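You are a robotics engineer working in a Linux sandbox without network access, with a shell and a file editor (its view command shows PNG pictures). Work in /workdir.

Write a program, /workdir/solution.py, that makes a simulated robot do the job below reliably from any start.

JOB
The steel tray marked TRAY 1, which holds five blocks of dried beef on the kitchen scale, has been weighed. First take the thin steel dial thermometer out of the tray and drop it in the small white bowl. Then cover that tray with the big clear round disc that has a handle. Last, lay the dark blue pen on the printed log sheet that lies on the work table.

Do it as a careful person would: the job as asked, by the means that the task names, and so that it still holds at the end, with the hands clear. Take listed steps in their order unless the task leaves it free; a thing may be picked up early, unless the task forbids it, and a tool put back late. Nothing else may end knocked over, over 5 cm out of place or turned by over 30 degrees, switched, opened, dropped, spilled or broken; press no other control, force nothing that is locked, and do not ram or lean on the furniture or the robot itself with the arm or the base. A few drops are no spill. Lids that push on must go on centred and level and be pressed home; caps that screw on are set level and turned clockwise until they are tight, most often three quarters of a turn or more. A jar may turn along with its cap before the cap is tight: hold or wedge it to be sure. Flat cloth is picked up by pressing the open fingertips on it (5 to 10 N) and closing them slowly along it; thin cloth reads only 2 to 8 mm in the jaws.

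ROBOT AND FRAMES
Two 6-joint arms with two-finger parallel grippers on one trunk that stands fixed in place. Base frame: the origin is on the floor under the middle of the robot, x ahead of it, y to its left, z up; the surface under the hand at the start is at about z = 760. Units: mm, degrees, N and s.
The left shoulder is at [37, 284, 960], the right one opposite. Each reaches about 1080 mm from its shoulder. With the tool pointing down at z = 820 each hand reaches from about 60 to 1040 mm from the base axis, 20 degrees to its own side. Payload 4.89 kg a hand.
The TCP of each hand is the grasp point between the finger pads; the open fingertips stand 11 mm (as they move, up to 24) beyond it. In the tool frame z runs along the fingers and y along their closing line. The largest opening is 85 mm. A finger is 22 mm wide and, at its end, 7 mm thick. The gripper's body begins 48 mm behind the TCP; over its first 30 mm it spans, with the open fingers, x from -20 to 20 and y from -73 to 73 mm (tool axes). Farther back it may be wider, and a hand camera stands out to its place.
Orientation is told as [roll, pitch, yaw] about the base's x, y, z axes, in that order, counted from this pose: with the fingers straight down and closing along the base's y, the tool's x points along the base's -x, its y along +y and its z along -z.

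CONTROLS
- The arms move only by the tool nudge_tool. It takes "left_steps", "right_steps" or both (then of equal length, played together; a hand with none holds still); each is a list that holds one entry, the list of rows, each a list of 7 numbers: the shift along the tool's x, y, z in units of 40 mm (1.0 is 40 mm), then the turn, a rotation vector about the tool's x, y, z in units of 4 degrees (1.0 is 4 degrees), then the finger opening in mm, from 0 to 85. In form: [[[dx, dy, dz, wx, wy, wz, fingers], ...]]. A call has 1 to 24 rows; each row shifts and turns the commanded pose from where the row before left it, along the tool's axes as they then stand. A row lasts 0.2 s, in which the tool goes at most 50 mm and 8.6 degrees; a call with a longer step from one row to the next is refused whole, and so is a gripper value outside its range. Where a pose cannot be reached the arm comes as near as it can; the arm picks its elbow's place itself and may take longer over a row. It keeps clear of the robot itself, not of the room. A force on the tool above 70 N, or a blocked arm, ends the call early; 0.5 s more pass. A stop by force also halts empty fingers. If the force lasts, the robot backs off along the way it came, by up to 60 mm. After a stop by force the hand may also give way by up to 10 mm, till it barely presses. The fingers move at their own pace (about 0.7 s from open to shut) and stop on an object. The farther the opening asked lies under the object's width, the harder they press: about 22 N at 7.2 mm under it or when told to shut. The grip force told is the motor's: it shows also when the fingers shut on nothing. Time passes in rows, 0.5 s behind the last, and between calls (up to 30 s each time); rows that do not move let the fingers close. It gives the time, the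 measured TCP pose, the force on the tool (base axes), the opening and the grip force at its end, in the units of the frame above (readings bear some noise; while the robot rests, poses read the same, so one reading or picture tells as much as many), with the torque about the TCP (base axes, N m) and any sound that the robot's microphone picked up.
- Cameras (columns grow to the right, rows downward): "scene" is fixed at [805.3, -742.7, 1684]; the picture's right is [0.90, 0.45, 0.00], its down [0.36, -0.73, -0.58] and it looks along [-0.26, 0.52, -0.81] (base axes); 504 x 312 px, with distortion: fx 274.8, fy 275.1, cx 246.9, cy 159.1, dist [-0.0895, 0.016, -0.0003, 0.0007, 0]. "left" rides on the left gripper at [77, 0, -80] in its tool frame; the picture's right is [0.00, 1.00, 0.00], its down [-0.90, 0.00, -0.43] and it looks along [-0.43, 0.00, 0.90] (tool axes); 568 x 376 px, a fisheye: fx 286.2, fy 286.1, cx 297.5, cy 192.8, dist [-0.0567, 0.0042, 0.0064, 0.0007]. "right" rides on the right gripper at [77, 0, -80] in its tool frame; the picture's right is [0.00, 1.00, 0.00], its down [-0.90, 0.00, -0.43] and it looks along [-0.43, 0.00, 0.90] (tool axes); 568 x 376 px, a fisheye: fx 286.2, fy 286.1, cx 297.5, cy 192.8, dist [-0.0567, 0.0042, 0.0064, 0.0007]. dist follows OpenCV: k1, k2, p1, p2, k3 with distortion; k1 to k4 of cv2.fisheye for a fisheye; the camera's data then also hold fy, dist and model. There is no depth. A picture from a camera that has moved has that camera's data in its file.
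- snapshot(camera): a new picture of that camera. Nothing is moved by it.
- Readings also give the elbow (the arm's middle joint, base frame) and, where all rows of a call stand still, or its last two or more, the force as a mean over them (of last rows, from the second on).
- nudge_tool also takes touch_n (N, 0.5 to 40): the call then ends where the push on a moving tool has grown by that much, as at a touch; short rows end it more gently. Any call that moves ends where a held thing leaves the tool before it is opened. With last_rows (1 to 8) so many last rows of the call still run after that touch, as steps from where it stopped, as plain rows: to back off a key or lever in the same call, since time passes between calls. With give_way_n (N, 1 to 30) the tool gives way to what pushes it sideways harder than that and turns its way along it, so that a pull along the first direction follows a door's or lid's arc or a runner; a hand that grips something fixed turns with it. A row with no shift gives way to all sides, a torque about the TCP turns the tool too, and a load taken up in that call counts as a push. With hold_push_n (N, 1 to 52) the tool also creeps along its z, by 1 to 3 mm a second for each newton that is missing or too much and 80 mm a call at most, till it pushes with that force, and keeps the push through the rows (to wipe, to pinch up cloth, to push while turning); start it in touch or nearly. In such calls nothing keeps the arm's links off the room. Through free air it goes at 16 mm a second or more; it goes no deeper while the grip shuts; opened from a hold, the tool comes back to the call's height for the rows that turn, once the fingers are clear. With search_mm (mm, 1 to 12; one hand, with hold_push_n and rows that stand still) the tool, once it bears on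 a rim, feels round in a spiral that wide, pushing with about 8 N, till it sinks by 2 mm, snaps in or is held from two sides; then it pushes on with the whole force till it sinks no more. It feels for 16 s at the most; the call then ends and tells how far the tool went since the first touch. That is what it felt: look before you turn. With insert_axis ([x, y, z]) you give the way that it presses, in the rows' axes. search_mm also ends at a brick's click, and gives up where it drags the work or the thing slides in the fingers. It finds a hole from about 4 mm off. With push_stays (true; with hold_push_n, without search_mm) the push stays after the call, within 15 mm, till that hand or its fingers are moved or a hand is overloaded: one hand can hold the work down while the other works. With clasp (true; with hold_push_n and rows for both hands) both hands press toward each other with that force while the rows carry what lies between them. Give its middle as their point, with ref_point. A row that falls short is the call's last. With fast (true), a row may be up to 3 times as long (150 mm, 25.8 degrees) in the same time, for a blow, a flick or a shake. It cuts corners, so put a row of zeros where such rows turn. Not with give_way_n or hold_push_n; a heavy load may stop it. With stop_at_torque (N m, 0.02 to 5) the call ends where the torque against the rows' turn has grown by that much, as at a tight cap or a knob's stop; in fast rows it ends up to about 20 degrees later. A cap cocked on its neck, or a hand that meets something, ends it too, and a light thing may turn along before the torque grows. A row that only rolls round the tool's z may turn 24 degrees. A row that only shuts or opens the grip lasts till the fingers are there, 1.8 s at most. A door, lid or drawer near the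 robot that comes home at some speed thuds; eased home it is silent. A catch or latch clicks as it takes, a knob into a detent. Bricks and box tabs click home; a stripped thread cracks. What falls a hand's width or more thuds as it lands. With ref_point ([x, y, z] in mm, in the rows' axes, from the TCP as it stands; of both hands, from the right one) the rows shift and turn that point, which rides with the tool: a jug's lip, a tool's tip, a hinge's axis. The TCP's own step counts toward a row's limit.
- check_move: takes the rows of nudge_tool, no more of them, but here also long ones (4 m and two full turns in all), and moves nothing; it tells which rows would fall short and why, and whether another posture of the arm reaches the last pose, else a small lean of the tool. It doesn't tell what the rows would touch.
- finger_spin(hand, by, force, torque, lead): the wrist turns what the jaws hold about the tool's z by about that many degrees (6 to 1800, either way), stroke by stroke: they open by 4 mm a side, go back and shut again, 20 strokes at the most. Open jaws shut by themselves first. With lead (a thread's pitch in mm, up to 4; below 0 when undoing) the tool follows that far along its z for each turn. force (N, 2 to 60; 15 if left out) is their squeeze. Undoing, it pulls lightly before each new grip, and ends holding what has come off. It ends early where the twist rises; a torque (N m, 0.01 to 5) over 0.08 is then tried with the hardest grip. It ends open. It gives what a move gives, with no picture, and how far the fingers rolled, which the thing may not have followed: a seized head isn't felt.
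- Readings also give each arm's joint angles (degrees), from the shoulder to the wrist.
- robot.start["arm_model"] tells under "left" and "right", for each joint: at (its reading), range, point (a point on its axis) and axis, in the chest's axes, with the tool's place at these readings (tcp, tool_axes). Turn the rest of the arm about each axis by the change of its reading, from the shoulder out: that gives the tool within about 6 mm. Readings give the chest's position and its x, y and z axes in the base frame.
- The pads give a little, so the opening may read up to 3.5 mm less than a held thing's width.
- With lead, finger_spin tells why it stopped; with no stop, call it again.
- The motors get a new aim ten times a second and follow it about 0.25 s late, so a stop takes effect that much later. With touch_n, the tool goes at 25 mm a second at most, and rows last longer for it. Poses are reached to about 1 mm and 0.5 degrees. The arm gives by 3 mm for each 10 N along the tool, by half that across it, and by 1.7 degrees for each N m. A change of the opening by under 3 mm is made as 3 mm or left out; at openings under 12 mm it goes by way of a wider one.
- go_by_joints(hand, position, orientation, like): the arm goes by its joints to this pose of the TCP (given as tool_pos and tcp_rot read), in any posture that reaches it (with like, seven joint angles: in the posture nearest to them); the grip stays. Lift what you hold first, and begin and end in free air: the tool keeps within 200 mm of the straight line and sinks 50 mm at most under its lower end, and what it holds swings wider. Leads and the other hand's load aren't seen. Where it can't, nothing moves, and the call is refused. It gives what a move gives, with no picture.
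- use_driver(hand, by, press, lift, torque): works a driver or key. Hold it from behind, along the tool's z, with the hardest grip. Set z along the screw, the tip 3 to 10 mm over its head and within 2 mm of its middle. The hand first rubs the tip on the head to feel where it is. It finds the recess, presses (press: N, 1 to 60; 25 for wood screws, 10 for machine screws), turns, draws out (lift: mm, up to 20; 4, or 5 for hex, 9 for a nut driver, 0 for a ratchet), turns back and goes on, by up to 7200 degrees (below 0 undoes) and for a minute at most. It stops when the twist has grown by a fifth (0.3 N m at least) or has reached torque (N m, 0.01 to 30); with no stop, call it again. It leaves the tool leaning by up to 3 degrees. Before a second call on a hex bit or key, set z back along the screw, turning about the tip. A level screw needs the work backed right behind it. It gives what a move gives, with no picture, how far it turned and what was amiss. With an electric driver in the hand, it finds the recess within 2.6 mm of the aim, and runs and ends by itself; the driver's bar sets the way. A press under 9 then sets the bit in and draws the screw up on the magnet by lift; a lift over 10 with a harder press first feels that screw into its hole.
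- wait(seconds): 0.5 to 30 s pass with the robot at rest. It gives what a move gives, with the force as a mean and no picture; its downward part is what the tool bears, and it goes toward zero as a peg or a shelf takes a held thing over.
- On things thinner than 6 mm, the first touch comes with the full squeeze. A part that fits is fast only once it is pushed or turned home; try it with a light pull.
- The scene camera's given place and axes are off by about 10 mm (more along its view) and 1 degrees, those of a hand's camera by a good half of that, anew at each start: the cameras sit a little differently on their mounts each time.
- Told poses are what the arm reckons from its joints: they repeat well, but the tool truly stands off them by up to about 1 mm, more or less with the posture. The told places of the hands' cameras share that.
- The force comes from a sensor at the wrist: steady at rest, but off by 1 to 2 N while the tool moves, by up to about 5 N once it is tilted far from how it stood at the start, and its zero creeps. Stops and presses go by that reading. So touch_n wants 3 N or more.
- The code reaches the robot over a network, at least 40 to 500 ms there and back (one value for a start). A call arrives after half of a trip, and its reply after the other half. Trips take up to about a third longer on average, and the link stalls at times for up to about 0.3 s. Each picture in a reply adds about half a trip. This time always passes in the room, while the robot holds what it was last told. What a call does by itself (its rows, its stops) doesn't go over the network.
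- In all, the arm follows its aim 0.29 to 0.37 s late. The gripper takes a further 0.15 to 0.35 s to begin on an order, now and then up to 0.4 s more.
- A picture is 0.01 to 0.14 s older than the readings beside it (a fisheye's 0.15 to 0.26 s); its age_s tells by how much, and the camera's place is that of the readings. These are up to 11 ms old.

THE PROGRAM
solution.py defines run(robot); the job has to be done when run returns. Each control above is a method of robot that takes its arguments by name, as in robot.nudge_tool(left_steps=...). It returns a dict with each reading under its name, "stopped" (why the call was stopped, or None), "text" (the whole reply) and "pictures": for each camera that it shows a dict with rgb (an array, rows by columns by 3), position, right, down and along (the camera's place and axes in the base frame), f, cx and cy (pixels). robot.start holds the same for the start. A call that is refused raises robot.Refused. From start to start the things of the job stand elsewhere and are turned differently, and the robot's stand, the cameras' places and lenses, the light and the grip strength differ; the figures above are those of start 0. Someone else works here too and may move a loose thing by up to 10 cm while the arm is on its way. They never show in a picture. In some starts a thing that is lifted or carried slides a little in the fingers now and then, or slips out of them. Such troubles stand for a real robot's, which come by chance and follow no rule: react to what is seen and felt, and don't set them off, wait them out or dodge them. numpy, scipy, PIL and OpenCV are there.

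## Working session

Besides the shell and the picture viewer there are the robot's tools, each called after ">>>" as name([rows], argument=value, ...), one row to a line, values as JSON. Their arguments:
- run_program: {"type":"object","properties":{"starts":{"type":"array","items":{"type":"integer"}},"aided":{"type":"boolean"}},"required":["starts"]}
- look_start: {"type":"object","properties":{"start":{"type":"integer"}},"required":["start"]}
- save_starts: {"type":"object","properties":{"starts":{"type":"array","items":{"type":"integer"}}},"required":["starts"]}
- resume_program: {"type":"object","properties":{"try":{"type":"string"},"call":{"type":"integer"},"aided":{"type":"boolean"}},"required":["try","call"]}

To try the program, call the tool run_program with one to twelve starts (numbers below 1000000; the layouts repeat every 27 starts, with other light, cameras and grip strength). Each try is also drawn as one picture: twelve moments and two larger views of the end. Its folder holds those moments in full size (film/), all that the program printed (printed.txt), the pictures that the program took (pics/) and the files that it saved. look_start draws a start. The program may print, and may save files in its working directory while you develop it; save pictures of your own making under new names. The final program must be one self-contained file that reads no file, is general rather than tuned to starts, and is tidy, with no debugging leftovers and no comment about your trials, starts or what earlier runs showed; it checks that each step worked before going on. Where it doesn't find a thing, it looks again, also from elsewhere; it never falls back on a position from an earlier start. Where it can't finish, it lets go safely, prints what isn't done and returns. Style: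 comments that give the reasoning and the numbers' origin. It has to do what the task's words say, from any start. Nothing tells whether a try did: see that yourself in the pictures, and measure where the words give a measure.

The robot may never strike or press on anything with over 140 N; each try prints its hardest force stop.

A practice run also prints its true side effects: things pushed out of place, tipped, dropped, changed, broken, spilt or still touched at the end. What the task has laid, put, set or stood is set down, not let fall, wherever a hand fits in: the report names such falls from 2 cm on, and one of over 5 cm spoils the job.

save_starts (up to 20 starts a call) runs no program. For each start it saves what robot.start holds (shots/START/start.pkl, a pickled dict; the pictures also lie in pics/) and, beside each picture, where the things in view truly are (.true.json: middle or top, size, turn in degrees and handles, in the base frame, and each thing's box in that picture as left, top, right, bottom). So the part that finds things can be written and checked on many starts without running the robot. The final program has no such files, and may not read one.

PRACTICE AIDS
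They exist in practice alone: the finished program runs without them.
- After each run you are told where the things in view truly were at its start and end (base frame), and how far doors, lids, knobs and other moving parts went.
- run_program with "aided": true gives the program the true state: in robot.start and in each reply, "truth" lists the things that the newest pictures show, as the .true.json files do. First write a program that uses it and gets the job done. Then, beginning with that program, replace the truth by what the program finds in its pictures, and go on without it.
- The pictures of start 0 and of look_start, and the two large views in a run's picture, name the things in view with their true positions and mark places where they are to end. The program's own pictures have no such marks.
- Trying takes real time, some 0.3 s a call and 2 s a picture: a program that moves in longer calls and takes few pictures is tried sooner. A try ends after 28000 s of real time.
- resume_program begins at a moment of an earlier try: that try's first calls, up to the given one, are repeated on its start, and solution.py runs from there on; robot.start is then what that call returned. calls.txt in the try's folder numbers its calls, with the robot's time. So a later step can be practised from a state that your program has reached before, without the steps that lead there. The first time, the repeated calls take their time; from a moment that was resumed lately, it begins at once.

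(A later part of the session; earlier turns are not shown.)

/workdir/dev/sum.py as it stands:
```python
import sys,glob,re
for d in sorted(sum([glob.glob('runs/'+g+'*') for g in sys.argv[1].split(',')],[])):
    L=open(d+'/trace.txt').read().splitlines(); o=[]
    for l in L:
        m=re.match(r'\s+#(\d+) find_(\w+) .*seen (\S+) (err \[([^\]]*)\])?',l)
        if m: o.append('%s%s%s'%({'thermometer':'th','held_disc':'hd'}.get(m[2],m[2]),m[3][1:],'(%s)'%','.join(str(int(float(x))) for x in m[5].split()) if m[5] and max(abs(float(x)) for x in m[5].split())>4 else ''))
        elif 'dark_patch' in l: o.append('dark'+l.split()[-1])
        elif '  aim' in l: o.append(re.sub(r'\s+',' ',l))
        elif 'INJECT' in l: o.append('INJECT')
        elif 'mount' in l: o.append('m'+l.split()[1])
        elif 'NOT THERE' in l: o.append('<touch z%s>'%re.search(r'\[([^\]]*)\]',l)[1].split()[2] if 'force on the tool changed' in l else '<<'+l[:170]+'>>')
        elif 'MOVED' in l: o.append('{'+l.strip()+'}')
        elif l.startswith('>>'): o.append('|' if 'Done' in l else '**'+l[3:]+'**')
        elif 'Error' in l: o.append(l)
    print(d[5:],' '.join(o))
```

>>> run_program(starts=[21,27,28,29,30,31,32,33,34,35,36,37], aided=true)

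```text
start 21: the program ran to its end; ended at 202 s after 100 calls; force stops 0; side effects: none; picture: runs/013_start21/film.png
truly, at the start (base frame, mm): dial thermometer middle [845.0, -128.0, 819.0], turned 4.0 degrees; small bowl middle [899.0, -337.0, 794.0], turned 29.0 degrees; clear baffle disc middle [448.0, -201.0, 778.0], turned 27.0 degrees; steel tray middle [847.0, 83.0, 806.0], turned -96.0 degrees; ballpoint pen middle [588.0, 146.0, 765.0], turned 76.0 degrees; batch log sheet middle [759.0, 341.0, 760.0], its own corners [[644.0, 475.0, 760.0], [657.0, 197.0, 760.0], [873.0, 206.0, 760.0], [860.0, 485.0, 760.0]], 100% lying open; scale on key middle [738.0, 143.0, 785.0], slid to -0.0 (shut 0.0, open 2.0); tare key middle [729.0, 56.0, 785.0], slid to -0.0 (shut 0.0, open 2.0); beef and onion block middle [819.0, -124.0, 807.0], turned -96.0 degrees; kitchen scale middle [800.0, 91.0, 778.0], turned -96.0 degrees; dark beef block middle [854.0, 172.0, 807.0], turned -96.0 degrees; mixing bowl middle [630.0, -610.0, 810.0], turned -90.0 degrees; door latch middle [935.0, 93.0, 1213.0], turned to 0.0 degrees (shut 0.0, open 90.0); beef and onion block middle [844.0, 71.0, 807.0], turned -96.0 degrees; baking paper liner middle [847.0, 83.0, 799.0], its own corners [[783.0, 339.0, 799.0], [731.0, -154.0, 799.0], [911.0, -173.0, 799.0], [963.0, 321.0, 799.0]], 100% lying open; jar lid middle [805.0, -540.0, 768.0], turned -90.0 degrees
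truly, at the end (base frame, mm): dial thermometer middle [929.0, -334.0, 809.0], turned -46.0 degrees; small bowl middle [898.0, -338.0, 794.0], turned 28.0 degrees; clear baffle disc middle [844.0, 82.0, 835.0], turned 61.0 degrees; steel tray middle [847.0, 83.0, 806.0], turned -96.0 degrees; ballpoint pen middle [698.0, 336.0, 765.0], turned 92.0 degrees; batch log sheet middle [759.0, 341.0, 760.0], its own corners [[644.0, 475.0, 760.0], [657.0, 197.0, 760.0], [873.0, 206.0, 760.0], [860.0, 485.0, 760.0]], 100% lying open; mixing bowl middle [630.0, -610.0, 810.0], turned -90.0 degrees; scale on key middle [738.0, 143.0, 785.0], slid to -0.0 (shut 0.0, open 2.0); dark beef block middle [865.0, 265.0, 807.0], turned -96.0 degrees; paper clip middle [751.0, 459.0, 761.0], turned -86.0 degrees; dark beef block middle [854.0, 172.0, 807.0], turned -96.0 degrees; scoop middle [615.0, -775.0, 781.0], turned 0.0 degrees; tare key middle [729.0, 56.0, 785.0], slid to -0.0 (shut 0.0, open 2.0); marker pen middle [749.0, -637.0, 768.0], turned 178.0 degrees; open foil bag middle [560.0, -925.0, 883.0]; kitchen scale middle [800.0, 91.0, 778.0], turned -96.0 degrees
truly, parts that move: scale on key slides from 0 (shut) to 2 (open) mm: -0 at the start, -0 to -0 on the way, -0 at the end; tare key slides from 0 (shut) to 2 (open) mm: -0 at the start, -0 to -0 on the way, -0 at the end; door latch turns from 0 (shut) to 90 (open) degrees: 0 at the start, 0 to 0 on the way, 0 at the end; dryer door turns from 0 (shut) to 115 (open) degrees: 0 at the start, 0 to 0 on the way, 0 at the end; flashlight tail button slides from 0 (shut) to 2 (open) mm: -0 at the start, -0 to -0 on the way, -0 at the end
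Done: thermometer into the bowl.
Done: disc onto the tray.
The pen was not gripped well; looking again.
Done: pen onto the log sheet.

start 27: the program ran to its end; ended at 171 s after 86 calls; force stops 0; side effects: none; picture: runs/013_start27/film.png
truly, at the start (base frame, mm): dial thermometer middle [845.0, -128.0, 819.0], turned 4.0 degrees; small bowl middle [847.0, -371.0, 794.0], turned -44.0 degrees; clear baffle disc middle [379.0, -317.0, 778.0], turned 5.0 degrees; steel tray middle [847.0, 83.0, 806.0], turned -96.0 degrees; ballpoint pen middle [579.0, 35.0, 765.0], turned -119.0 degrees; batch log sheet middle [759.0, 341.0, 760.0], its own corners [[644.0, 475.0, 760.0], [657.0, 197.0, 760.0], [873.0, 206.0, 760.0], [860.0, 485.0, 760.0]], 100% lying open; mixing bowl middle [630.0, -610.0, 810.0], turned -90.0 degrees; scale on key middle [738.0, 143.0, 785.0], slid to -0.0 (shut 0.0, open 2.0); jar lid middle [805.0, -540.0, 768.0], turned -90.0 degrees; beef and onion block middle [819.0, -124.0, 807.0], turned -96.0 degrees; tare key middle [729.0, 56.0, 785.0], slid to -0.0 (shut 0.0, open 2.0); door latch middle [935.0, 93.0, 1213.0], turned to 0.0 degrees (shut 0.0, open 90.0); quart jar middle [915.0, -545.0, 843.0], turned -90.0 degrees
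truly, at the end (base frame, mm): dial thermometer middle [881.0, -371.0, 810.0], turned -63.0 degrees; small bowl middle [847.0, -371.0, 794.0], turned -44.0 degrees; clear baffle disc middle [844.0, 84.0, 835.0], turned 48.0 degrees; steel tray middle [847.0, 83.0, 806.0], turned -96.0 degrees; ballpoint pen middle [700.0, 341.0, 765.0], turned -88.0 degrees; batch log sheet middle [759.0, 341.0, 760.0], its own corners [[644.0, 475.0, 760.0], [657.0, 197.0, 760.0], [873.0, 206.0, 760.0], [860.0, 485.0, 760.0]], 100% lying open; mixing bowl middle [630.0, -610.0, 810.0], turned -90.0 degrees; scale on key middle [738.0, 143.0, 785.0], slid to -0.0 (shut 0.0, open 2.0); dark beef block middle [865.0, 265.0, 807.0], turned -96.0 degrees; paper clip middle [751.0, 459.0, 761.0], turned -86.0 degrees; scoop middle [615.0, -775.0, 781.0], turned 0.0 degrees; dark beef block middle [854.0, 172.0, 807.0], turned -96.0 degrees; marker pen middle [749.0, -637.0, 768.0], turned 178.0 degrees; tare key middle [729.0, 56.0, 785.0], slid to -0.0 (shut 0.0, open 2.0); open foil bag middle [560.0, -925.0, 883.0]; kitchen scale middle [800.0, 91.0, 778.0], turned -96.0 degrees
truly, parts that move: scale on key slides from 0 (shut) to 2 (open) mm: -0 at the start, -0 to -0 on the way, -0 at the end; tare key slides from 0 (shut) to 2 (open) mm: -0 at the start, -0 to -0 on the way, -0 at the end; door latch turns from 0 (shut) to 90 (open) degrees: 0 at the start, 0 to 0 on the way, 0 at the end; dryer door turns from 0 (shut) to 115 (open) degrees: 0 at the start, 0 to 0 on the way, 0 at the end; flashlight tail button slides from 0 (shut) to 2 (open) mm: -0 at the start, -0 to -0 on the way, -0 at the end
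Done: thermometer into the bowl.
Done: disc onto the tray.
Done: pen onto the log sheet.

start 28: the program ran to its end; ended at 165 s after 86 calls; force stops 0; side effects: none; picture: runs/013_start28/film.png
truly, at the start (base frame, mm): dial thermometer middle [845.0, -178.0, 819.0], turned 4.0 degrees; small bowl middle [826.0, -371.0, 794.0], turned -29.0 degrees; clear baffle disc middle [508.0, -245.0, 778.0], turned 177.0 degrees; steel tray middle [847.0, 33.0, 806.0], turned -96.0 degrees; ballpoint pen middle [571.0, 134.0, 765.0], turned 64.0 degrees; batch log sheet middle [759.0, 291.0, 760.0], its own corners [[644.0, 425.0, 760.0], [657.0, 147.0, 760.0], [873.0, 156.0, 760.0], [860.0, 435.0, 760.0]], 100% lying open; beef and onion block middle [819.0, -174.0, 807.0], turned -96.0 degrees; scale on key middle [738.0, 93.0, 785.0], slid to -0.0 (shut 0.0, open 2.0); tare key middle [729.0, 6.0, 785.0], slid to -0.0 (shut 0.0, open 2.0); beef and onion block middle [832.0, -81.0, 807.0], turned -96.0 degrees; dark beef block middle [854.0, 122.0, 807.0], turned -96.0 degrees; kitchen scale middle [800.0, 41.0, 778.0], turned -96.0 degrees; dark beef block middle [865.0, 215.0, 807.0], turned -96.0 degrees; beef and onion block middle [844.0, 21.0, 807.0], turned -96.0 degrees; baking paper liner middle [847.0, 33.0, 799.0], its own corners [[783.0, 289.0, 799.0], [731.0, -204.0, 799.0], [911.0, -223.0, 799.0], [963.0, 271.0, 799.0]], 100% lying open; jar lid middle [805.0, -590.0, 768.0], turned -90.0 degrees
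truly, at the end (base frame, mm): dial thermometer middle [857.0, -371.0, 809.0], turned -59.0 degrees; small bowl middle [826.0, -371.0, 794.0], turned -29.0 degrees; clear baffle disc middle [842.0, 33.0, 835.0], turned -153.0 degrees; steel tray middle [847.0, 33.0, 806.0], turned -96.0 degrees; ballpoint pen middle [698.0, 305.0, 765.0], turned 93.0 degrees; batch log sheet middle [759.0, 291.0, 760.0], its own corners [[644.0, 425.0, 760.0], [657.0, 147.0, 760.0], [873.0, 156.0, 760.0], [860.0, 435.0, 760.0]], 100% lying open; mixing bowl middle [630.0, -660.0, 810.0], turned -90.0 degrees; paper clip middle [751.0, 409.0, 761.0], turned -86.0 degrees; scale on key middle [738.0, 93.0, 785.0], slid to -0.0 (shut 0.0, open 2.0); dark beef block middle [865.0, 215.0, 807.0], turned -96.0 degrees; marker pen middle [749.0, -687.0, 768.0], turned 178.0 degrees; dark beef block middle [854.0, 122.0, 807.0], turned -96.0 degrees; scoop middle [615.0, -825.0, 781.0], turned 0.0 degrees; marker cap middle [747.0, -737.0, 768.0], turned 177.0 degrees; jar lid middle [805.0, -590.0, 768.0], turned -90.0 degrees; tare key middle [729.0, 6.0, 785.0], slid to -0.0 (shut 0.0, open 2.0)
truly, parts that move: scale on key slides from 0 (shut) to 2 (open) mm: -0 at the start, -0 to -0 on the way, -0 at the end; tare key slides from 0 (shut) to 2 (open) mm: -0 at the start, -0 to -0 on the way, -0 at the end; door latch turns from 0 (shut) to 90 (open) degrees: 0 at the start, 0 to 0 on the way, 0 at the end; dryer door turns from 0 (shut) to 115 (open) degrees: 0 at the start, 0 to 0 on the way, 0 at the end; flashlight tail button slides from 0 (shut) to 2 (open) mm: -0 at the start, -0 to -0 on the way, -0 at the end
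Done: thermometer into the bowl.
Done: disc onto the tray.
Done: pen onto the log sheet.

start 29: the program ran to its end; ended at 262 s after 126 calls; force stops 0; side effects: none; picture: runs/013_start29/film.png
truly, at the start (base frame, mm): dial thermometer middle [895.0, -128.0, 819.0], turned 4.0 degrees; small bowl middle [802.0, -319.0, 794.0], turned -92.0 degrees; clear baffle disc middle [434.0, -273.0, 778.0], turned 171.0 degrees; steel tray middle [897.0, 83.0, 806.0], turned -96.0 degrees; ballpoint pen middle [595.0, 58.0, 765.0], turned -55.0 degrees; batch log sheet middle [809.0, 341.0, 760.0], its own corners [[694.0, 475.0, 760.0], [707.0, 197.0, 760.0], [923.0, 206.0, 760.0], [910.0, 485.0, 760.0]], 100% lying open; scale on key middle [788.0, 143.0, 785.0], slid to -0.0 (shut 0.0, open 2.0); beef and onion block middle [869.0, -124.0, 807.0], turned -96.0 degrees; tare key middle [779.0, 56.0, 785.0], slid to -0.0 (shut 0.0, open 2.0); dark beef block middle [904.0, 172.0, 807.0], turned -96.0 degrees; dark beef block middle [915.0, 265.0, 807.0], turned -96.0 degrees; door latch middle [985.0, 93.0, 1213.0], turned to 0.0 degrees (shut 0.0, open 90.0); kitchen scale middle [850.0, 91.0, 778.0], turned -96.0 degrees; dryer door middle [1032.0, 269.0, 1236.0], turned to 0.0 degrees (shut 0.0, open 115.0); beef and onion block middle [894.0, 71.0, 807.0], turned -96.0 degrees; baking paper liner middle [897.0, 83.0, 799.0], its own corners [[833.0, 339.0, 799.0], [781.0, -154.0, 799.0], [961.0, -173.0, 799.0], [1013.0, 321.0, 799.0]], 100% lying open
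truly, at the end (base frame, mm): dial thermometer middle [833.0, -315.0, 809.0], turned -73.0 degrees; small bowl middle [802.0, -319.0, 794.0], turned -92.0 degrees; clear baffle disc middle [891.0, 84.0, 835.0], turned -147.0 degrees; steel tray middle [897.0, 83.0, 806.0], turned -96.0 degrees; ballpoint pen middle [749.0, 340.0, 765.0], turned -88.0 degrees; batch log sheet middle [809.0, 341.0, 760.0], its own corners [[694.0, 475.0, 760.0], [707.0, 197.0, 760.0], [923.0, 206.0, 760.0], [910.0, 485.0, 760.0]], 100% lying open; mixing bowl middle [680.0, -610.0, 810.0], turned -90.0 degrees; scale on key middle [788.0, 143.0, 785.0], slid to -0.0 (shut 0.0, open 2.0); scoop middle [665.0, -775.0, 781.0], turned 0.0 degrees; paper clip middle [801.0, 459.0, 761.0], turned -86.0 degrees; open foil bag middle [610.0, -925.0, 883.0]; dark beef block middle [915.0, 265.0, 807.0], turned -96.0 degrees; tare key middle [779.0, 56.0, 785.0], slid to -0.0 (shut 0.0, open 2.0); dark beef block middle [904.0, 172.0, 807.0], turned -96.0 degrees; marker pen middle [799.0, -637.0, 768.0], turned 178.0 degrees; kitchen scale middle [850.0, 91.0, 778.0], turned -96.0 degrees
truly, parts that move: scale on key slides from 0 (shut) to 2 (open) mm: -0 at the start, -0 to -0 on the way, -0 at the end; tare key slides from 0 (shut) to 2 (open) mm: -0 at the start, -0 to -0 on the way, -0 at the end; door latch turns from 0 (shut) to 90 (open) degrees: 0 at the start, 0 to 0 on the way, 0 at the end; dryer door turns from 0 (shut) to 115 (open) degrees: 0 at the start, 0 to 0 on the way, 0 at the end; flashlight tail button slides from 0 (shut) to 2 (open) mm: -0 at the start, -0 to -0 on the way, -0 at the end
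Done: thermometer into the bowl.
The disc slipped out of the fingers.
The disc is not in its place; trying again.
The disc slipped out of the fingers.
The disc is not in its place; trying again.
Done: disc onto the tray.
Done: pen onto the log sheet.

start 30: the program ran to its end; ended at 189 s after 86 calls; force stops 0; side effects: none; picture: runs/013_start30/film.png
truly, at the start (base frame, mm): dial thermometer middle [845.0, -128.0, 819.0], turned 4.0 degrees; small bowl middle [829.0, -337.0, 794.0], turned 10.0 degrees; clear baffle disc middle [437.0, -279.0, 778.0], turned -11.0 degrees; steel tray middle [847.0, 83.0, 806.0], turned -96.0 degrees; ballpoint pen middle [567.0, 32.0, 765.0], turned 3.0 degrees; batch log sheet middle [759.0, 341.0, 760.0], its own corners [[644.0, 475.0, 760.0], [657.0, 197.0, 760.0], [873.0, 206.0, 760.0], [860.0, 485.0, 760.0]], 100% lying open; scale on key middle [738.0, 143.0, 785.0], slid to -0.0 (shut 0.0, open 2.0); tare key middle [729.0, 56.0, 785.0], slid to -0.0 (shut 0.0, open 2.0); kitchen scale middle [800.0, 91.0, 778.0], turned -96.0 degrees; beef and onion block middle [844.0, 71.0, 807.0], turned -96.0 degrees; dark beef block middle [854.0, 172.0, 807.0], turned -96.0 degrees; baking paper liner middle [847.0, 83.0, 799.0], its own corners [[783.0, 339.0, 799.0], [731.0, -154.0, 799.0], [911.0, -173.0, 799.0], [963.0, 321.0, 799.0]], 100% lying open; door latch middle [935.0, 93.0, 1213.0], turned to 0.0 degrees (shut 0.0, open 90.0); beef and onion block middle [832.0, -31.0, 807.0], turned -96.0 degrees; dark beef block middle [865.0, 265.0, 807.0], turned -96.0 degrees; beef and onion block middle [819.0, -124.0, 807.0], turned -96.0 degrees
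truly, at the end (base frame, mm): dial thermometer middle [858.0, -329.0, 809.0], turned -65.0 degrees; small bowl middle [829.0, -337.0, 794.0], turned 10.0 degrees; clear baffle disc middle [847.0, 84.0, 835.0], turned 27.0 degrees; steel tray middle [847.0, 83.0, 806.0], turned -96.0 degrees; ballpoint pen middle [698.0, 341.0, 765.0], turned -88.0 degrees; batch log sheet middle [759.0, 341.0, 760.0], its own corners [[644.0, 475.0, 760.0], [657.0, 197.0, 760.0], [873.0, 206.0, 760.0], [860.0, 485.0, 760.0]], 100% lying open; mixing bowl middle [630.0, -610.0, 810.0], turned -90.0 degrees; scale on key middle [738.0, 143.0, 785.0], slid to -0.0 (shut 0.0, open 2.0); dark beef block middle [865.0, 265.0, 807.0], turned -96.0 degrees; paper clip middle [751.0, 459.0, 761.0], turned -86.0 degrees; scoop middle [615.0, -775.0, 781.0], turned 0.0 degrees; dark beef block middle [854.0, 172.0, 807.0], turned -96.0 degrees; tare key middle [729.0, 56.0, 785.0], slid to -0.0 (shut 0.0, open 2.0); marker pen middle [749.0, -637.0, 768.0], turned 178.0 degrees; open foil bag middle [560.0, -925.0, 883.0]; kitchen scale middle [800.0, 91.0, 778.0], turned -96.0 degrees
truly, parts that move: scale on key slides from 0 (shut) to 2 (open) mm: -0 at the start, -0 to -0 on the way, -0 at the end; tare key slides from 0 (shut) to 2 (open) mm: -0 at the start, -0 to -0 on the way, -0 at the end; door latch turns from 0 (shut) to 90 (open) degrees: 0 at the start, 0 to 0 on the way, 0 at the end; dryer door turns from 0 (shut) to 115 (open) degrees: 0 at the start, 0 to 0 on the way, 0 at the end; flashlight tail button slides from 0 (shut) to 2 (open) mm: -0 at the start, -0 to -0 on the way, -0 at the end
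Done: thermometer into the bowl.
Done: disc onto the tray.
Done: pen onto the log sheet.

start 31: the program ran to its end; ended at 242 s after 115 calls; force stops 0; side effects: none; picture: runs/013_start31/film.png
truly, at the start (base frame, mm): dial thermometer middle [845.0, -128.0, 819.0], turned 4.0 degrees; small bowl middle [838.0, -396.0, 794.0], turned 176.0 degrees; clear baffle disc middle [413.0, -267.0, 778.0], turned 25.0 degrees; steel tray middle [847.0, 83.0, 806.0], turned -96.0 degrees; ballpoint pen middle [663.0, 23.0, 765.0], turned 90.0 degrees; batch log sheet middle [759.0, 341.0, 760.0], its own corners [[644.0, 475.0, 760.0], [657.0, 197.0, 760.0], [873.0, 206.0, 760.0], [860.0, 485.0, 760.0]], 100% lying open; scale on key middle [738.0, 143.0, 785.0], slid to -0.0 (shut 0.0, open 2.0); tare key middle [729.0, 56.0, 785.0], slid to -0.0 (shut 0.0, open 2.0); beef and onion block middle [819.0, -124.0, 807.0], turned -96.0 degrees; mixing bowl middle [630.0, -610.0, 810.0], turned -90.0 degrees; dark beef block middle [854.0, 172.0, 807.0], turned -96.0 degrees; kitchen scale middle [800.0, 91.0, 778.0], turned -96.0 degrees; dark beef block middle [865.0, 265.0, 807.0], turned -96.0 degrees
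truly, at the end (base frame, mm): dial thermometer middle [868.0, -396.0, 809.0], turned -104.0 degrees; small bowl middle [838.0, -396.0, 794.0], turned 176.0 degrees; clear baffle disc middle [844.0, 81.0, 835.0], turned 65.0 degrees; steel tray middle [847.0, 83.0, 806.0], turned -96.0 degrees; ballpoint pen middle [698.0, 337.0, 765.0], turned -86.0 degrees; batch log sheet middle [759.0, 341.0, 760.0], its own corners [[644.0, 475.0, 760.0], [657.0, 197.0, 760.0], [873.0, 206.0, 760.0], [860.0, 485.0, 760.0]], 100% lying open; mixing bowl middle [630.0, -610.0, 810.0], turned -90.0 degrees; scale on key middle [738.0, 143.0, 785.0], slid to -0.0 (shut 0.0, open 2.0); dark beef block middle [865.0, 265.0, 807.0], turned -96.0 degrees; paper clip middle [751.0, 459.0, 761.0], turned -86.0 degrees; scoop middle [615.0, -775.0, 781.0], turned 0.0 degrees; dark beef block middle [854.0, 172.0, 807.0], turned -96.0 degrees; tare key middle [729.0, 56.0, 785.0], slid to -0.0 (shut 0.0, open 2.0); marker pen middle [749.0, -637.0, 768.0], turned 178.0 degrees; open foil bag middle [560.0, -925.0, 883.0]; kitchen scale middle [800.0, 91.0, 778.0], turned -96.0 degrees
truly, parts that move: scale on key slides from 0 (shut) to 2 (open) mm: -0 at the start, -0 to -0 on the way, -0 at the end; tare key slides from 0 (shut) to 2 (open) mm: -0 at the start, -0 to -0 on the way, -0 at the end; door latch turns from 0 (shut) to 90 (open) degrees: 0 at the start, 0 to 0 on the way, 0 at the end; dryer door turns from 0 (shut) to 115 (open) degrees: 0 at the start, 0 to 0 on the way, 0 at the end; flashlight tail button slides from 0 (shut) to 2 (open) mm: -0 at the start, -0 to -0 on the way, -0 at the end
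Done: thermometer into the bowl.
Done: disc onto the tray.
The pen slipped out of the fingers.
The pen is not in its place; trying again.
The pen slipped out of the fingers.
The pen is not in its place; trying again.
Done: pen onto the log sheet.

start 32: the program ran to its end; ended at 259 s after 124 calls; force stops 0; side effects: none; picture: runs/013_start32/film.png
truly, at the start (base frame, mm): dial thermometer middle [845.0, -128.0, 819.0], turned 4.0 degrees; small bowl middle [807.0, -363.0, 794.0], turned 105.0 degrees; clear baffle disc middle [434.0, -221.0, 778.0], turned 166.0 degrees; steel tray middle [847.0, 83.0, 806.0], turned -96.0 degrees; ballpoint pen middle [517.0, 117.0, 765.0], turned 78.0 degrees; batch log sheet middle [759.0, 341.0, 760.0], its own corners [[644.0, 475.0, 760.0], [657.0, 197.0, 760.0], [873.0, 206.0, 760.0], [860.0, 485.0, 760.0]], 100% lying open; beef and onion block middle [819.0, -124.0, 807.0], turned -96.0 degrees; scale on key middle [738.0, 143.0, 785.0], slid to -0.0 (shut 0.0, open 2.0); mixing bowl middle [630.0, -610.0, 810.0], turned -90.0 degrees; door latch middle [935.0, 93.0, 1213.0], turned to 0.0 degrees (shut 0.0, open 90.0); tare key middle [729.0, 56.0, 785.0], slid to -0.0 (shut 0.0, open 2.0); dryer door middle [982.0, 269.0, 1236.0], turned to 0.0 degrees (shut 0.0, open 115.0); dark beef block middle [854.0, 172.0, 807.0], turned -96.0 degrees; dark beef block middle [865.0, 265.0, 807.0], turned -96.0 degrees; jar lid middle [805.0, -540.0, 768.0], turned -90.0 degrees; beef and onion block middle [832.0, -31.0, 807.0], turned -96.0 degrees
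truly, at the end (base frame, mm): dial thermometer middle [830.0, -364.0, 807.0], turned -97.0 degrees; small bowl middle [807.0, -363.0, 794.0], turned 105.0 degrees; clear baffle disc middle [843.0, 84.0, 835.0], turned -157.0 degrees; steel tray middle [847.0, 83.0, 806.0], turned -96.0 degrees; ballpoint pen middle [699.0, 334.0, 765.0], turned 92.0 degrees; batch log sheet middle [759.0, 341.0, 760.0], its own corners [[644.0, 475.0, 760.0], [657.0, 197.0, 760.0], [873.0, 206.0, 760.0], [860.0, 485.0, 760.0]], 100% lying open; mixing bowl middle [630.0, -610.0, 810.0], turned -90.0 degrees; scale on key middle [738.0, 143.0, 785.0], slid to -0.0 (shut 0.0, open 2.0); dark beef block middle [865.0, 265.0, 807.0], turned -96.0 degrees; paper clip middle [751.0, 459.0, 761.0], turned -86.0 degrees; dark beef block middle [854.0, 172.0, 807.0], turned -96.0 degrees; scoop middle [615.0, -775.0, 781.0], turned 0.0 degrees; tare key middle [729.0, 56.0, 785.0], slid to -0.0 (shut 0.0, open 2.0); marker pen middle [749.0, -637.0, 768.0], turned 178.0 degrees; open foil bag middle [560.0, -925.0, 883.0]; kitchen scale middle [800.0, 91.0, 778.0], turned -96.0 degrees
truly, parts that move: scale on key slides from 0 (shut) to 2 (open) mm: -0 at the start, -0 to -0 on the way, -0 at the end; door latch turns from 0 (shut) to 90 (open) degrees: 0 at the start, 0 to 0 on the way, 0 at the end; tare key slides from 0 (shut) to 2 (open) mm: -0 at the start, -0 to -0 on the way, -0 at the end; dryer door turns from 0 (shut) to 115 (open) degrees: 0 at the start, 0 to 0 on the way, 0 at the end; flashlight tail button slides from 0 (shut) to 2 (open) mm: -0 at the start, -0 to -0 on the way, -0 at the end
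Done: thermometer into the bowl.
The disc slipped out of the fingers.
The disc is not in its place; trying again.
The disc slipped out of the fingers.
The disc is not in its place; trying again.
Done: disc onto the tray.
Done: pen onto the log sheet.

start 33: the program ran to its end; ended at 244 s after 104 calls; force stops 0; side effects: none; picture: runs/013_start33/film.png
truly, at the start (base frame, mm): dial thermometer middle [895.0, -128.0, 819.0], turned 4.0 degrees; small bowl middle [868.0, -288.0, 794.0], turned -171.0 degrees; clear baffle disc middle [457.0, -213.0, 778.0], turned -107.0 degrees; steel tray middle [897.0, 83.0, 806.0], turned -96.0 degrees; ballpoint pen middle [665.0, 306.0, 765.0], turned -81.0 degrees; batch log sheet middle [809.0, 341.0, 760.0], its own corners [[694.0, 475.0, 760.0], [707.0, 197.0, 760.0], [923.0, 206.0, 760.0], [910.0, 485.0, 760.0]], 100% lying open; scale on key middle [788.0, 143.0, 785.0], slid to -0.0 (shut 0.0, open 2.0); beef and onion block middle [869.0, -124.0, 807.0], turned -96.0 degrees; mixing bowl middle [680.0, -610.0, 810.0], turned -90.0 degrees; tare key middle [779.0, 56.0, 785.0], slid to -0.0 (shut 0.0, open 2.0); jar lid middle [855.0, -540.0, 768.0], turned -90.0 degrees
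truly, at the end (base frame, mm): dial thermometer middle [896.0, -285.0, 808.0], turned -71.0 degrees; small bowl middle [868.0, -288.0, 794.0], turned -171.0 degrees; clear baffle disc middle [900.0, 90.0, 835.0], turned -71.0 degrees; steel tray middle [897.0, 83.0, 806.0], turned -96.0 degrees; ballpoint pen middle [747.0, 337.0, 765.0], turned -88.0 degrees; batch log sheet middle [809.0, 341.0, 760.0], its own corners [[694.0, 475.0, 760.0], [707.0, 197.0, 760.0], [923.0, 206.0, 760.0], [910.0, 485.0, 760.0]], 100% lying open; mixing bowl middle [680.0, -610.0, 810.0], turned -90.0 degrees; scale on key middle [788.0, 143.0, 785.0], slid to -0.0 (shut 0.0, open 2.0); scoop middle [665.0, -775.0, 781.0], turned 0.0 degrees; paper clip middle [801.0, 459.0, 761.0], turned -86.0 degrees; open foil bag middle [610.0, -925.0, 883.0]; dark beef block middle [915.0, 265.0, 807.0], turned -96.0 degrees; tare key middle [779.0, 56.0, 785.0], slid to -0.0 (shut 0.0, open 2.0); dark beef block middle [904.0, 172.0, 807.0], turned -96.0 degrees; marker pen middle [799.0, -637.0, 768.0], turned 178.0 degrees; marker cap middle [797.0, -687.0, 768.0], turned 177.0 degrees
truly, parts that move: scale on key slides from 0 (shut) to 2 (open) mm: -0 at the start, -0 to -0 on the way, -0 at the end; tare key slides from 0 (shut) to 2 (open) mm: -0 at the start, -0 to -0 on the way, -0 at the end; door latch turns from 0 (shut) to 90 (open) degrees: 0 at the start, 0 to 0 on the way, 0 at the end; dryer door turns from 0 (shut) to 115 (open) degrees: 0 at the start, 0 to 0 on the way, 0 at the end; flashlight tail button slides from 0 (shut) to 2 (open) mm: -0 at the start, -0 to -0 on the way, -0 at the end
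Done: thermometer into the bowl.
The disc slipped out of the fingers.
The disc is not in its place; trying again.
Done: disc onto the tray.
Done: pen onto the log sheet.

start 34: the program ran to its end; ended at 168 s after 86 calls; force stops 0; side effects: none; picture: runs/013_start34/film.png
truly, at the start (base frame, mm): dial thermometer middle [845.0, -128.0, 819.0], turned 4.0 degrees; small bowl middle [660.0, -351.0, 794.0], turned 180.0 degrees; clear baffle disc middle [362.0, -166.0, 778.0], turned -6.0 degrees; steel tray middle [847.0, 83.0, 806.0], turned -96.0 degrees; ballpoint pen middle [565.0, 41.0, 765.0], turned 100.0 degrees; batch log sheet middle [759.0, 341.0, 760.0], its own corners [[644.0, 475.0, 760.0], [657.0, 197.0, 760.0], [873.0, 206.0, 760.0], [860.0, 485.0, 760.0]], 100% lying open; beef and onion block middle [819.0, -124.0, 807.0], turned -96.0 degrees; door latch middle [935.0, 93.0, 1213.0], turned to 0.0 degrees (shut 0.0, open 90.0); scale on key middle [738.0, 143.0, 785.0], slid to -0.0 (shut 0.0, open 2.0); beef and onion block middle [832.0, -31.0, 807.0], turned -96.0 degrees; dryer door middle [982.0, 269.0, 1236.0], turned to 0.0 degrees (shut 0.0, open 115.0); tare key middle [729.0, 56.0, 785.0], slid to -0.0 (shut 0.0, open 2.0); dark beef block middle [854.0, 172.0, 807.0], turned -96.0 degrees
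truly, at the end (base frame, mm): dial thermometer middle [693.0, -348.0, 809.0], turned -101.0 degrees; small bowl middle [660.0, -351.0, 794.0], turned 180.0 degrees; clear baffle disc middle [841.0, 82.0, 835.0], turned 33.0 degrees; steel tray middle [847.0, 83.0, 806.0], turned -96.0 degrees; ballpoint pen middle [697.0, 339.0, 765.0], turned 92.0 degrees; batch log sheet middle [759.0, 341.0, 760.0], its own corners [[644.0, 475.0, 760.0], [657.0, 197.0, 760.0], [873.0, 206.0, 760.0], [860.0, 485.0, 760.0]], 100% lying open; mixing bowl middle [630.0, -610.0, 810.0], turned -90.0 degrees; scale on key middle [738.0, 143.0, 785.0], slid to -0.0 (shut 0.0, open 2.0); dark beef block middle [865.0, 265.0, 807.0], turned -96.0 degrees; paper clip middle [751.0, 459.0, 761.0], turned -86.0 degrees; scoop middle [615.0, -775.0, 781.0], turned 0.0 degrees; dark beef block middle [854.0, 172.0, 807.0], turned -96.0 degrees; marker pen middle [749.0, -637.0, 768.0], turned 178.0 degrees; tare key middle [729.0, 56.0, 785.0], slid to -0.0 (shut 0.0, open 2.0); marker cap middle [747.0, -687.0, 768.0], turned 177.0 degrees; open foil bag middle [560.0, -925.0, 883.0]
truly, parts that move: door latch turns from 0 (shut) to 90 (open) degrees: 0 at the start, 0 to 0 on the way, 0 at the end; scale on key slides from 0 (shut) to 2 (open) mm: -0 at the start, -0 to -0 on the way, -0 at the end; dryer door turns from 0 (shut) to 115 (open) degrees: 0 at the start, 0 to 0 on the way, 0 at the end; tare key slides from 0 (shut) to 2 (open) mm: -0 at the start, -0 to -0 on the way, -0 at the end; flashlight tail button slides from 0 (shut) to 2 (open) mm: -0 at the start, -0 to -0 on the way, -0 at the end
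Done: thermometer into the bowl.
Done: disc onto the tray.
Done: pen onto the log sheet.

start 35: the program ran to its end; ended at 229 s after 108 calls; force stops 0; side effects: none; picture: runs/013_start35/film.png
truly, at the start (base frame, mm): dial thermometer middle [845.0, -78.0, 819.0], turned 4.0 degrees; small bowl middle [891.0, -300.0, 794.0], turned 113.0 degrees; clear baffle disc middle [401.0, -121.0, 778.0], turned -85.0 degrees; steel tray middle [847.0, 133.0, 806.0], turned -96.0 degrees; ballpoint pen middle [557.0, 254.0, 765.0], turned 22.0 degrees; batch log sheet middle [759.0, 391.0, 760.0], its own corners [[644.0, 525.0, 760.0], [657.0, 247.0, 760.0], [873.0, 256.0, 760.0], [860.0, 535.0, 760.0]], 100% lying open; beef and onion block middle [819.0, -74.0, 807.0], turned -96.0 degrees; scale on key middle [738.0, 193.0, 785.0], slid to -0.0 (shut 0.0, open 2.0); tare key middle [729.0, 106.0, 785.0], slid to -0.0 (shut 0.0, open 2.0); beef and onion block middle [832.0, 19.0, 807.0], turned -96.0 degrees; door latch middle [935.0, 143.0, 1213.0], turned to 0.0 degrees (shut 0.0, open 90.0); kitchen scale middle [800.0, 141.0, 778.0], turned -96.0 degrees; beef and onion block middle [844.0, 121.0, 807.0], turned -96.0 degrees; dark beef block middle [854.0, 222.0, 807.0], turned -96.0 degrees; baking paper liner middle [847.0, 133.0, 799.0], its own corners [[783.0, 389.0, 799.0], [731.0, -104.0, 799.0], [911.0, -123.0, 799.0], [963.0, 371.0, 799.0]], 100% lying open
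truly, at the end (base frame, mm): dial thermometer middle [922.0, -294.0, 809.0], turned -108.0 degrees; small bowl middle [891.0, -300.0, 794.0], turned 113.0 degrees; clear baffle disc middle [844.0, 135.0, 835.0], turned -42.0 degrees; steel tray middle [847.0, 133.0, 806.0], turned -96.0 degrees; ballpoint pen middle [699.0, 388.0, 765.0], turned 93.0 degrees; batch log sheet middle [759.0, 391.0, 760.0], its own corners [[644.0, 525.0, 760.0], [657.0, 247.0, 760.0], [873.0, 256.0, 760.0], [860.0, 535.0, 760.0]], 100% lying open; mixing bowl middle [630.0, -560.0, 810.0], turned -90.0 degrees; scale on key middle [738.0, 193.0, 785.0], slid to -0.0 (shut 0.0, open 2.0); tare key middle [729.0, 106.0, 785.0], slid to -0.0 (shut 0.0, open 2.0); scoop middle [615.0, -725.0, 781.0], turned 0.0 degrees; open foil bag middle [560.0, -875.0, 883.0]; dark beef block middle [854.0, 222.0, 807.0], turned -96.0 degrees; dark beef block middle [865.0, 315.0, 807.0], turned -96.0 degrees; kitchen scale middle [800.0, 141.0, 778.0], turned -96.0 degrees; marker cap middle [747.0, -637.0, 768.0], turned 177.0 degrees; marker pen middle [749.0, -587.0, 768.0], turned 178.0 degrees
truly, parts that move: scale on key slides from 0 (shut) to 2 (open) mm: -0 at the start, -0 to -0 on the way, -0 at the end; tare key slides from 0 (shut) to 2 (open) mm: -0 at the start, -0 to -0 on the way, -0 at the end; door latch turns from 0 (shut) to 90 (open) degrees: 0 at the start, 0 to 0 on the way, 0 at the end; dryer door turns from 0 (shut) to 115 (open) degrees: 0 at the start, 0 to 0 on the way, 0 at the end; flashlight tail button slides from 0 (shut) to 2 (open) mm: -0 at the start, -0 to -0 on the way, -0 at the end
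Done: thermometer into the bowl.
The disc slipped out of the fingers.
The disc is not in its place; trying again.
Done: disc onto the tray.
Done: pen onto the log sheet.

start 36: the program ran to its end; ended at 204 s after 102 calls; force stops 0; side effects: none; picture: runs/013_start36/film.png
truly, at the start (base frame, mm): dial thermometer middle [845.0, -128.0, 819.0], turned 4.0 degrees; small bowl middle [916.0, -335.0, 794.0], turned 178.0 degrees; clear baffle disc middle [454.0, -171.0, 778.0], turned 10.0 degrees; steel tray middle [847.0, 83.0, 806.0], turned -96.0 degrees; ballpoint pen middle [555.0, 216.0, 765.0], turned -90.0 degrees; batch log sheet middle [758.0, 341.0, 760.0], its own corners [[644.0, 475.0, 760.0], [657.0, 197.0, 760.0], [873.0, 207.0, 760.0], [860.0, 485.0, 760.0]], 100% lying open; scale on key middle [738.0, 143.0, 785.0], slid to -0.0 (shut 0.0, open 2.0); dark beef block middle [865.0, 265.0, 807.0], turned -96.0 degrees; paper clip middle [751.0, 459.0, 761.0], turned -86.0 degrees; dark beef block middle [854.0, 173.0, 807.0], turned -96.0 degrees; beef and onion block middle [819.0, -124.0, 807.0], turned -96.0 degrees; tare key middle [729.0, 56.0, 785.0], slid to -0.0 (shut 0.0, open 2.0); kitchen scale middle [800.0, 91.0, 778.0], turned -96.0 degrees; dryer door middle [982.0, 269.0, 1236.0], turned to 0.0 degrees (shut 0.0, open 115.0); door latch middle [935.0, 93.0, 1213.0], turned to 0.0 degrees (shut 0.0, open 90.0); beef and onion block middle [844.0, 71.0, 807.0], turned -96.0 degrees
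truly, at the end (base frame, mm): dial thermometer middle [950.0, -338.0, 810.0], turned -83.0 degrees; small bowl middle [916.0, -335.0, 794.0], turned 178.0 degrees; clear baffle disc middle [841.0, 77.0, 835.0], turned 45.0 degrees; steel tray middle [847.0, 83.0, 806.0], turned -96.0 degrees; ballpoint pen middle [699.0, 337.0, 765.0], turned -87.0 degrees; batch log sheet middle [763.0, 341.0, 760.0], its own corners [[648.0, 475.0, 760.0], [662.0, 197.0, 760.0], [878.0, 207.0, 760.0], [864.0, 486.0, 760.0]], 100% lying open; mixing bowl middle [630.0, -610.0, 810.0], turned -90.0 degrees; scale on key middle [738.0, 143.0, 785.0], slid to -0.0 (shut 0.0, open 2.0); dark beef block middle [865.0, 265.0, 807.0], turned -96.0 degrees; paper clip middle [755.0, 459.0, 761.0], turned -86.0 degrees; scoop middle [615.0, -775.0, 781.0], turned 0.0 degrees; dark beef block middle [854.0, 173.0, 807.0], turned -96.0 degrees; tare key middle [729.0, 56.0, 785.0], slid to -0.0 (shut 0.0, open 2.0); marker pen middle [749.0, -637.0, 768.0], turned 178.0 degrees; open foil bag middle [560.0, -925.0, 883.0]; kitchen scale middle [800.0, 91.0, 778.0], turned -96.0 degrees
truly, parts that move: scale on key slides from 0 (shut) to 2 (open) mm: -0 at the start, -0 to -0 on the way, -0 at the end; tare key slides from 0 (shut) to 2 (open) mm: -0 at the start, -0 to -0 on the way, -0 at the end; dryer door turns from 0 (shut) to 115 (open) degrees: 0 at the start, 0 to 0 on the way, 0 at the end; door latch turns from 0 (shut) to 90 (open) degrees: 0 at the start, 0 to 0 on the way, 0 at the end; flashlight tail button slides from 0 (shut) to 2 (open) mm: -0 at the start, -0 to -0 on the way, -0 at the end
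Done: thermometer into the bowl.
Done: disc onto the tray.
The pen slipped out of the fingers.
The pen is not in its place; trying again.
Done: pen onto the log sheet.

start 37: the program ran to its end; ended at 204 s after 102 calls; force stops 0; side effects: none; picture: runs/013_start37/film.png
truly, at the start (base frame, mm): dial thermometer middle [895.0, -128.0, 819.0], turned 4.0 degrees; small bowl middle [870.0, -298.0, 794.0], turned -7.0 degrees; clear baffle disc middle [541.0, -200.0, 778.0], turned 93.0 degrees; steel tray middle [897.0, 83.0, 806.0], turned -96.0 degrees; ballpoint pen middle [696.0, 58.0, 765.0], turned -75.0 degrees; batch log sheet middle [809.0, 341.0, 760.0], its own corners [[694.0, 475.0, 760.0], [707.0, 197.0, 760.0], [923.0, 206.0, 760.0], [910.0, 485.0, 760.0]], 100% lying open; scale on key middle [788.0, 143.0, 785.0], slid to -0.0 (shut 0.0, open 2.0); dark beef block middle [915.0, 265.0, 807.0], turned -96.0 degrees; dark beef block middle [904.0, 172.0, 807.0], turned -96.0 degrees; tare key middle [779.0, 56.0, 785.0], slid to -0.0 (shut 0.0, open 2.0); paper clip middle [801.0, 459.0, 761.0], turned -86.0 degrees; kitchen scale middle [850.0, 91.0, 778.0], turned -96.0 degrees; beef and onion block middle [894.0, 71.0, 807.0], turned -96.0 degrees; baking paper liner middle [897.0, 83.0, 799.0], its own corners [[833.0, 339.0, 799.0], [781.0, -154.0, 799.0], [961.0, -173.0, 799.0], [1013.0, 321.0, 799.0]], 100% lying open; door latch middle [985.0, 93.0, 1213.0], turned to 0.0 degrees (shut 0.0, open 90.0); beef and onion block middle [869.0, -124.0, 807.0], turned -96.0 degrees
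truly, at the end (base frame, mm): dial thermometer middle [896.0, -286.0, 808.0], turned -67.0 degrees; small bowl middle [870.0, -298.0, 794.0], turned -7.0 degrees; clear baffle disc middle [893.0, 84.0, 835.0], turned 121.0 degrees; steel tray middle [897.0, 83.0, 806.0], turned -96.0 degrees; ballpoint pen middle [808.0, 342.0, 765.0], turned -88.0 degrees; batch log sheet middle [809.0, 341.0, 760.0], its own corners [[694.0, 475.0, 760.0], [707.0, 197.0, 760.0], [923.0, 206.0, 760.0], [910.0, 485.0, 760.0]], 100% lying open; mixing bowl middle [680.0, -610.0, 810.0], turned -90.0 degrees; scale on key middle [788.0, 143.0, 785.0], slid to -0.0 (shut 0.0, open 2.0); scoop middle [665.0, -775.0, 781.0], turned 0.0 degrees; paper clip middle [801.0, 459.0, 761.0], turned -86.0 degrees; dark beef block middle [915.0, 265.0, 807.0], turned -96.0 degrees; open foil bag middle [610.0, -925.0, 883.0]; tare key middle [779.0, 56.0, 785.0], slid to -0.0 (shut 0.0, open 2.0); dark beef block middle [904.0, 172.0, 807.0], turned -96.0 degrees; marker pen middle [799.0, -637.0, 768.0], turned 178.0 degrees; kitchen scale middle [850.0, 91.0, 778.0], turned -96.0 degrees
truly, parts that move: scale on key slides from 0 (shut) to 2 (open) mm: -0 at the start, -0 to -0 on the way, -0 at the end; tare key slides from 0 (shut) to 2 (open) mm: -0 at the start, -0 to -0 on the way, -0 at the end; door latch turns from 0 (shut) to 90 (open) degrees: 0 at the start, 0 to 0 on the way, 0 at the end; dryer door turns from 0 (shut) to 115 (open) degrees: 0 at the start, 0 to 0 on the way, 0 at the end; flashlight tail button slides from 0 (shut) to 2 (open) mm: -0 at the start, -0 to -0 on the way, -0 at the end
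Done: thermometer into the bowl.
The disc was not gripped well; looking again.
Done: disc onto the tray.
Done: pen onto the log sheet.
```

```bash
cd /workdir; python dev/sum.py 013 | cut -c1-900 | sed 's/aim \[[^]]*\] left//g; s/\*\*The [a-z]* is not in its place; trying again.\*\*//g'
```

```text
013_start21 m0.85 tray.72   [-1.9 1.1] m0.86 bowl.93   [ 1.2 -0.8] th.86 th.88 bowl.83 bowl.68 bowl.93 dark0.36 | disc.77 disc.97 hd.40 hd.40 hd.29 hd.37 hd.34 <touch z854.> tray.70 disc.73 | sheet.78 pen.97 pen.96 **The pen was not gripped well; looking again.** pen.58(11,53,0) pen.94 pen.94 sheet.76 pen.98 |
013_start27 m0.85 tray.71   [-1.4 0.1] m0.90 bowl.94   [-0.8 -0.2] th.79 th.87 bowl.87 bowl.86 bowl.94 dark0.33 | disc.91 << 77.1 l [ 344. -308.  954.] yaw -1 lean 17 w 85.1 F [-0. -0.  1.] el 65 NOT THERE [ 328. -321.  931.] >> disc.93 hd.44 hd.44 hd.33 hd.34 hd.37 <touch z854.> tray.69 disc.67 | sheet.76 pen.88 pen.87 sheet.74 pen.90 |
013_start28 m0.76 tray.71   [-1.9 -0.1] m0.88 bowl.96   [ 0.2 -0.5] th.79 th.86 bowl.92 bowl.89 bowl.96 dark0.32 | disc.89 disc.96 hd.43 hd.43 hd.35 hd.38 hd.34 <touch z855.> tray.69 disc.70 | sheet.76 pen.98 pen.95 sheet.76 pen.98 |
013_start29 m0.84 tray.72   [-0.5 0.5] m0.88 bowl.97   [-0.2 -0.2] th.78 th.91 bowl.93 bowl.74 bowl.97 dark0.25 | disc.76 disc.94 hd.24 hd.24 <<105.5 l [ 502. -117.  877.] yaw 7 lean 12 w 0.0 F [ 0.  0. -0.] el 95 NOT THERE [602. 117. 877.] stopped in row 7 (left hand): the held thing left the tool; the commanded>> **The disc slipped out of the fingers.** tray.70 disc.17(330,200,42) tray.75 disc.20(301,278,56)  disc.73 disc.94 hd.29 <<143.8 l [ 480. -177.  879.] yaw 1 lean 12 w 0.0 F [-0.  0. -0.] el 89 NOT THERE [ 480. -176.  878.] stopped in row 6 (left hand): the held thing left the tool; the comman>> **The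 disc slipped out of the fingers.** tray.69 disc.13(370,267,56) tray.74 disc.12(321,331,56)  disc.77 disc.94 hd.32 hd.32 hd.23 hd.22 hd.25 
013_start30 m0.83 tray.73   [-1.6 1.2] m0.81 bowl.98   [-0.8 0.2] th.84 th.89 bowl.87 bowl.87 bowl.96 dark0.31 | disc.79 disc.96 hd.38 hd.36 hd.29 hd.31 hd.29 <touch z854.> tray.72 disc.71 | sheet.76 pen.97 pen.98 sheet.75 pen.96(1,-16,0) |
013_start31 m0.81 tray.77   [-1.6 -0.3] m0.88 bowl.97   [-0.8 0.2] th.89 th.89 bowl.89 bowl.85 bowl.94 dark0.40 | disc.80 disc.95 hd.44 hd.44 hd.35 hd.39 hd.39 <touch z854.> tray.72 disc.76 | sheet.75 pen.92 pen.96 <<163.5 l [564. -24. 806.] yaw -88 lean 15 w 0.0 F [-1. -1.  0.] el 83 NOT THERE [564. -23. 806.] stopped in row 6 (left hand): the held thing left the tool; the commanded >> **The pen slipped out of the fingers.** sheet.75 pen.53(173,153,0)  pen.97 pen.95 <<198.2 l [593. 313. 804.] yaw 74 lean 0 w 0.0 F [-1. -1.  0.] el 116 NOT THERE [597. 348. 804.] stopped in row 24 (left hand): the held thing left the tool; the commanded >> **The pen slipped out of the fingers.** sheet.76 pen.92  pen.95 pen.98 sheet.73 pen.94 |
013_start32 m0.86 tray.73   [-1. -0.5] m0.90 bowl.97   [ 0. -1.2] th.84 th.90 bowl.89 bowl.88 bowl.95 dark0.34 | disc.76 disc.94 hd.46 <<100.8 l [ 432. -220.  878.] yaw -14 lean 12 w 0.0 F [ 0.  0. -1.] el 87 NOT THERE [ 431. -220.  877.] stopped in row 6 (left hand): the held thing left the tool; the comm>> **The disc slipped out of the fingers.** tray.73 disc.13(301,284,63) tray.77 disc.14(354,406,56)  disc.74 disc.94 hd.46 <<139.3 l [ 431. -223.  859.] yaw -14 lean 12 w 0.0 F [-0.  1. -0.] el 87 NOT THERE [ 431. -223.  880.] stopped in row 4 (left hand): the held thing left the tool; the comm>> **The disc slipped out of the fingers.** tray.72 disc.14(361,403,56) tray.78 disc.16(329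,406,49)  disc.74 disc.94 hd.46 hd.46 hd.36 hd.40 hd.34 <tou
013_start33 m0.84 tray.71   [-2.2 1. ] m0.86 bowl.97   [-1.5 -0.8] th.76 th.84 bowl.89 bowl.80 bowl.95 dark0.36 | disc.69 disc.92 hd.43 <<112.9 l [ 458. -211.  849.] yaw -108 lean 12 w 0.0 F [-0. -0.  0.] el 87 NOT THERE [ 458. -211.  880.] stopped in row 3 (left hand): the held thing left the tool; the com>> **The disc slipped out of the fingers.** tray.67 disc.12(383,296,56) tray.70 disc.10(333,350,0)  disc.65 disc.92 hd.45 hd.37 hd.21 hd.43 hd.44(-5,-5,-1) <touch z860.> tray.67 disc.79 | sheet.79 pen.96 pen.94 sheet.76 pen.94 |
013_start34 m0.79 tray.73   [-2.3 -1.6] m0.84 bowl.87   [1.5 0.8] th.87 th.86 bowl.93 bowl.73 bowl.95 dark0.48 | disc.90 disc.93 hd.40 hd.38 hd.30 hd.31 hd.35 <touch z854.> tray.71 disc.70 | sheet.74 pen.93 pen.96 sheet.74 pen.97 |
013_start35 m0.83 tray.70(-5,-1,0)   [-1.6 0.2] m0.73 bowl.92   [ 0.2 -1.8] th.83 th.90 bowl.79 bowl.73 bowl.92 dark0.35 | disc.95 disc.87 hd.73 hd.63 <<110.1 l [501.  73. 892.] yaw -60 lean 13 w 0.0 F [ 1. -0. -1.] el 119 NOT THERE [547. 160. 892.] stopped in row 10 (left hand): the held thing left the tool; the commande>> **The disc slipped out of the fingers.** tray.73 disc.11(302,190,56) tray.76 disc.12(304,194,56)  disc.62 disc.78 hd.74 hd.64 hd.63 hd.58 hd.60 <touch z853.> tray.71 disc.74 | sheet.73 pen.96 pen.97 sheet.76 pen.98 |
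013_start36 m0.81 tray.70   [-0.9 0.9] m0.85 bowl.89   [ 1. -0.8] th.84 th.86 bowl.82 bowl.80 bowl.92 dark0.29 | disc.89 disc.96 hd.43 hd.41 hd.45 hd.51(3,5,-1) hd.42(2,6,-1) <touch z866.> tray.69 disc.71 | sheet.73 pen.95 pen.91 <<163.0 l [699. 339. 804.] yaw -87 lean 0 w 0.0 F [-0. -0. -0.] el 98 NOT THERE [699. 339. 804.] stopped in row 5 (left hand): the held thing left the tool; the commanded p>> **The pen slipped out of the fingers.** sheet.74 pen.91  pen.90 pen.92 {MOVED batch log sheet [758.0, 341.0, 760.0] [763.0, 341.0, 760.0]} sheet.73 pen.89 |
013_start37 m0.84 tray.73   [-0.8 -1.8] m0.87 bowl.94   [ 0. -1.5] th.76 th.89 bowl.88 bowl.82 bowl.96 dark0.36 | disc.91 disc.79 **The disc was not gripped well; looking again.** disc.95 disc.74 hd.50 hd.48 hd.34 hd.40 hd.48 <touch z854.> tray.71 disc.77 | sheet.78 pen.91 pen.94 sheet.76 pen.92 |
```

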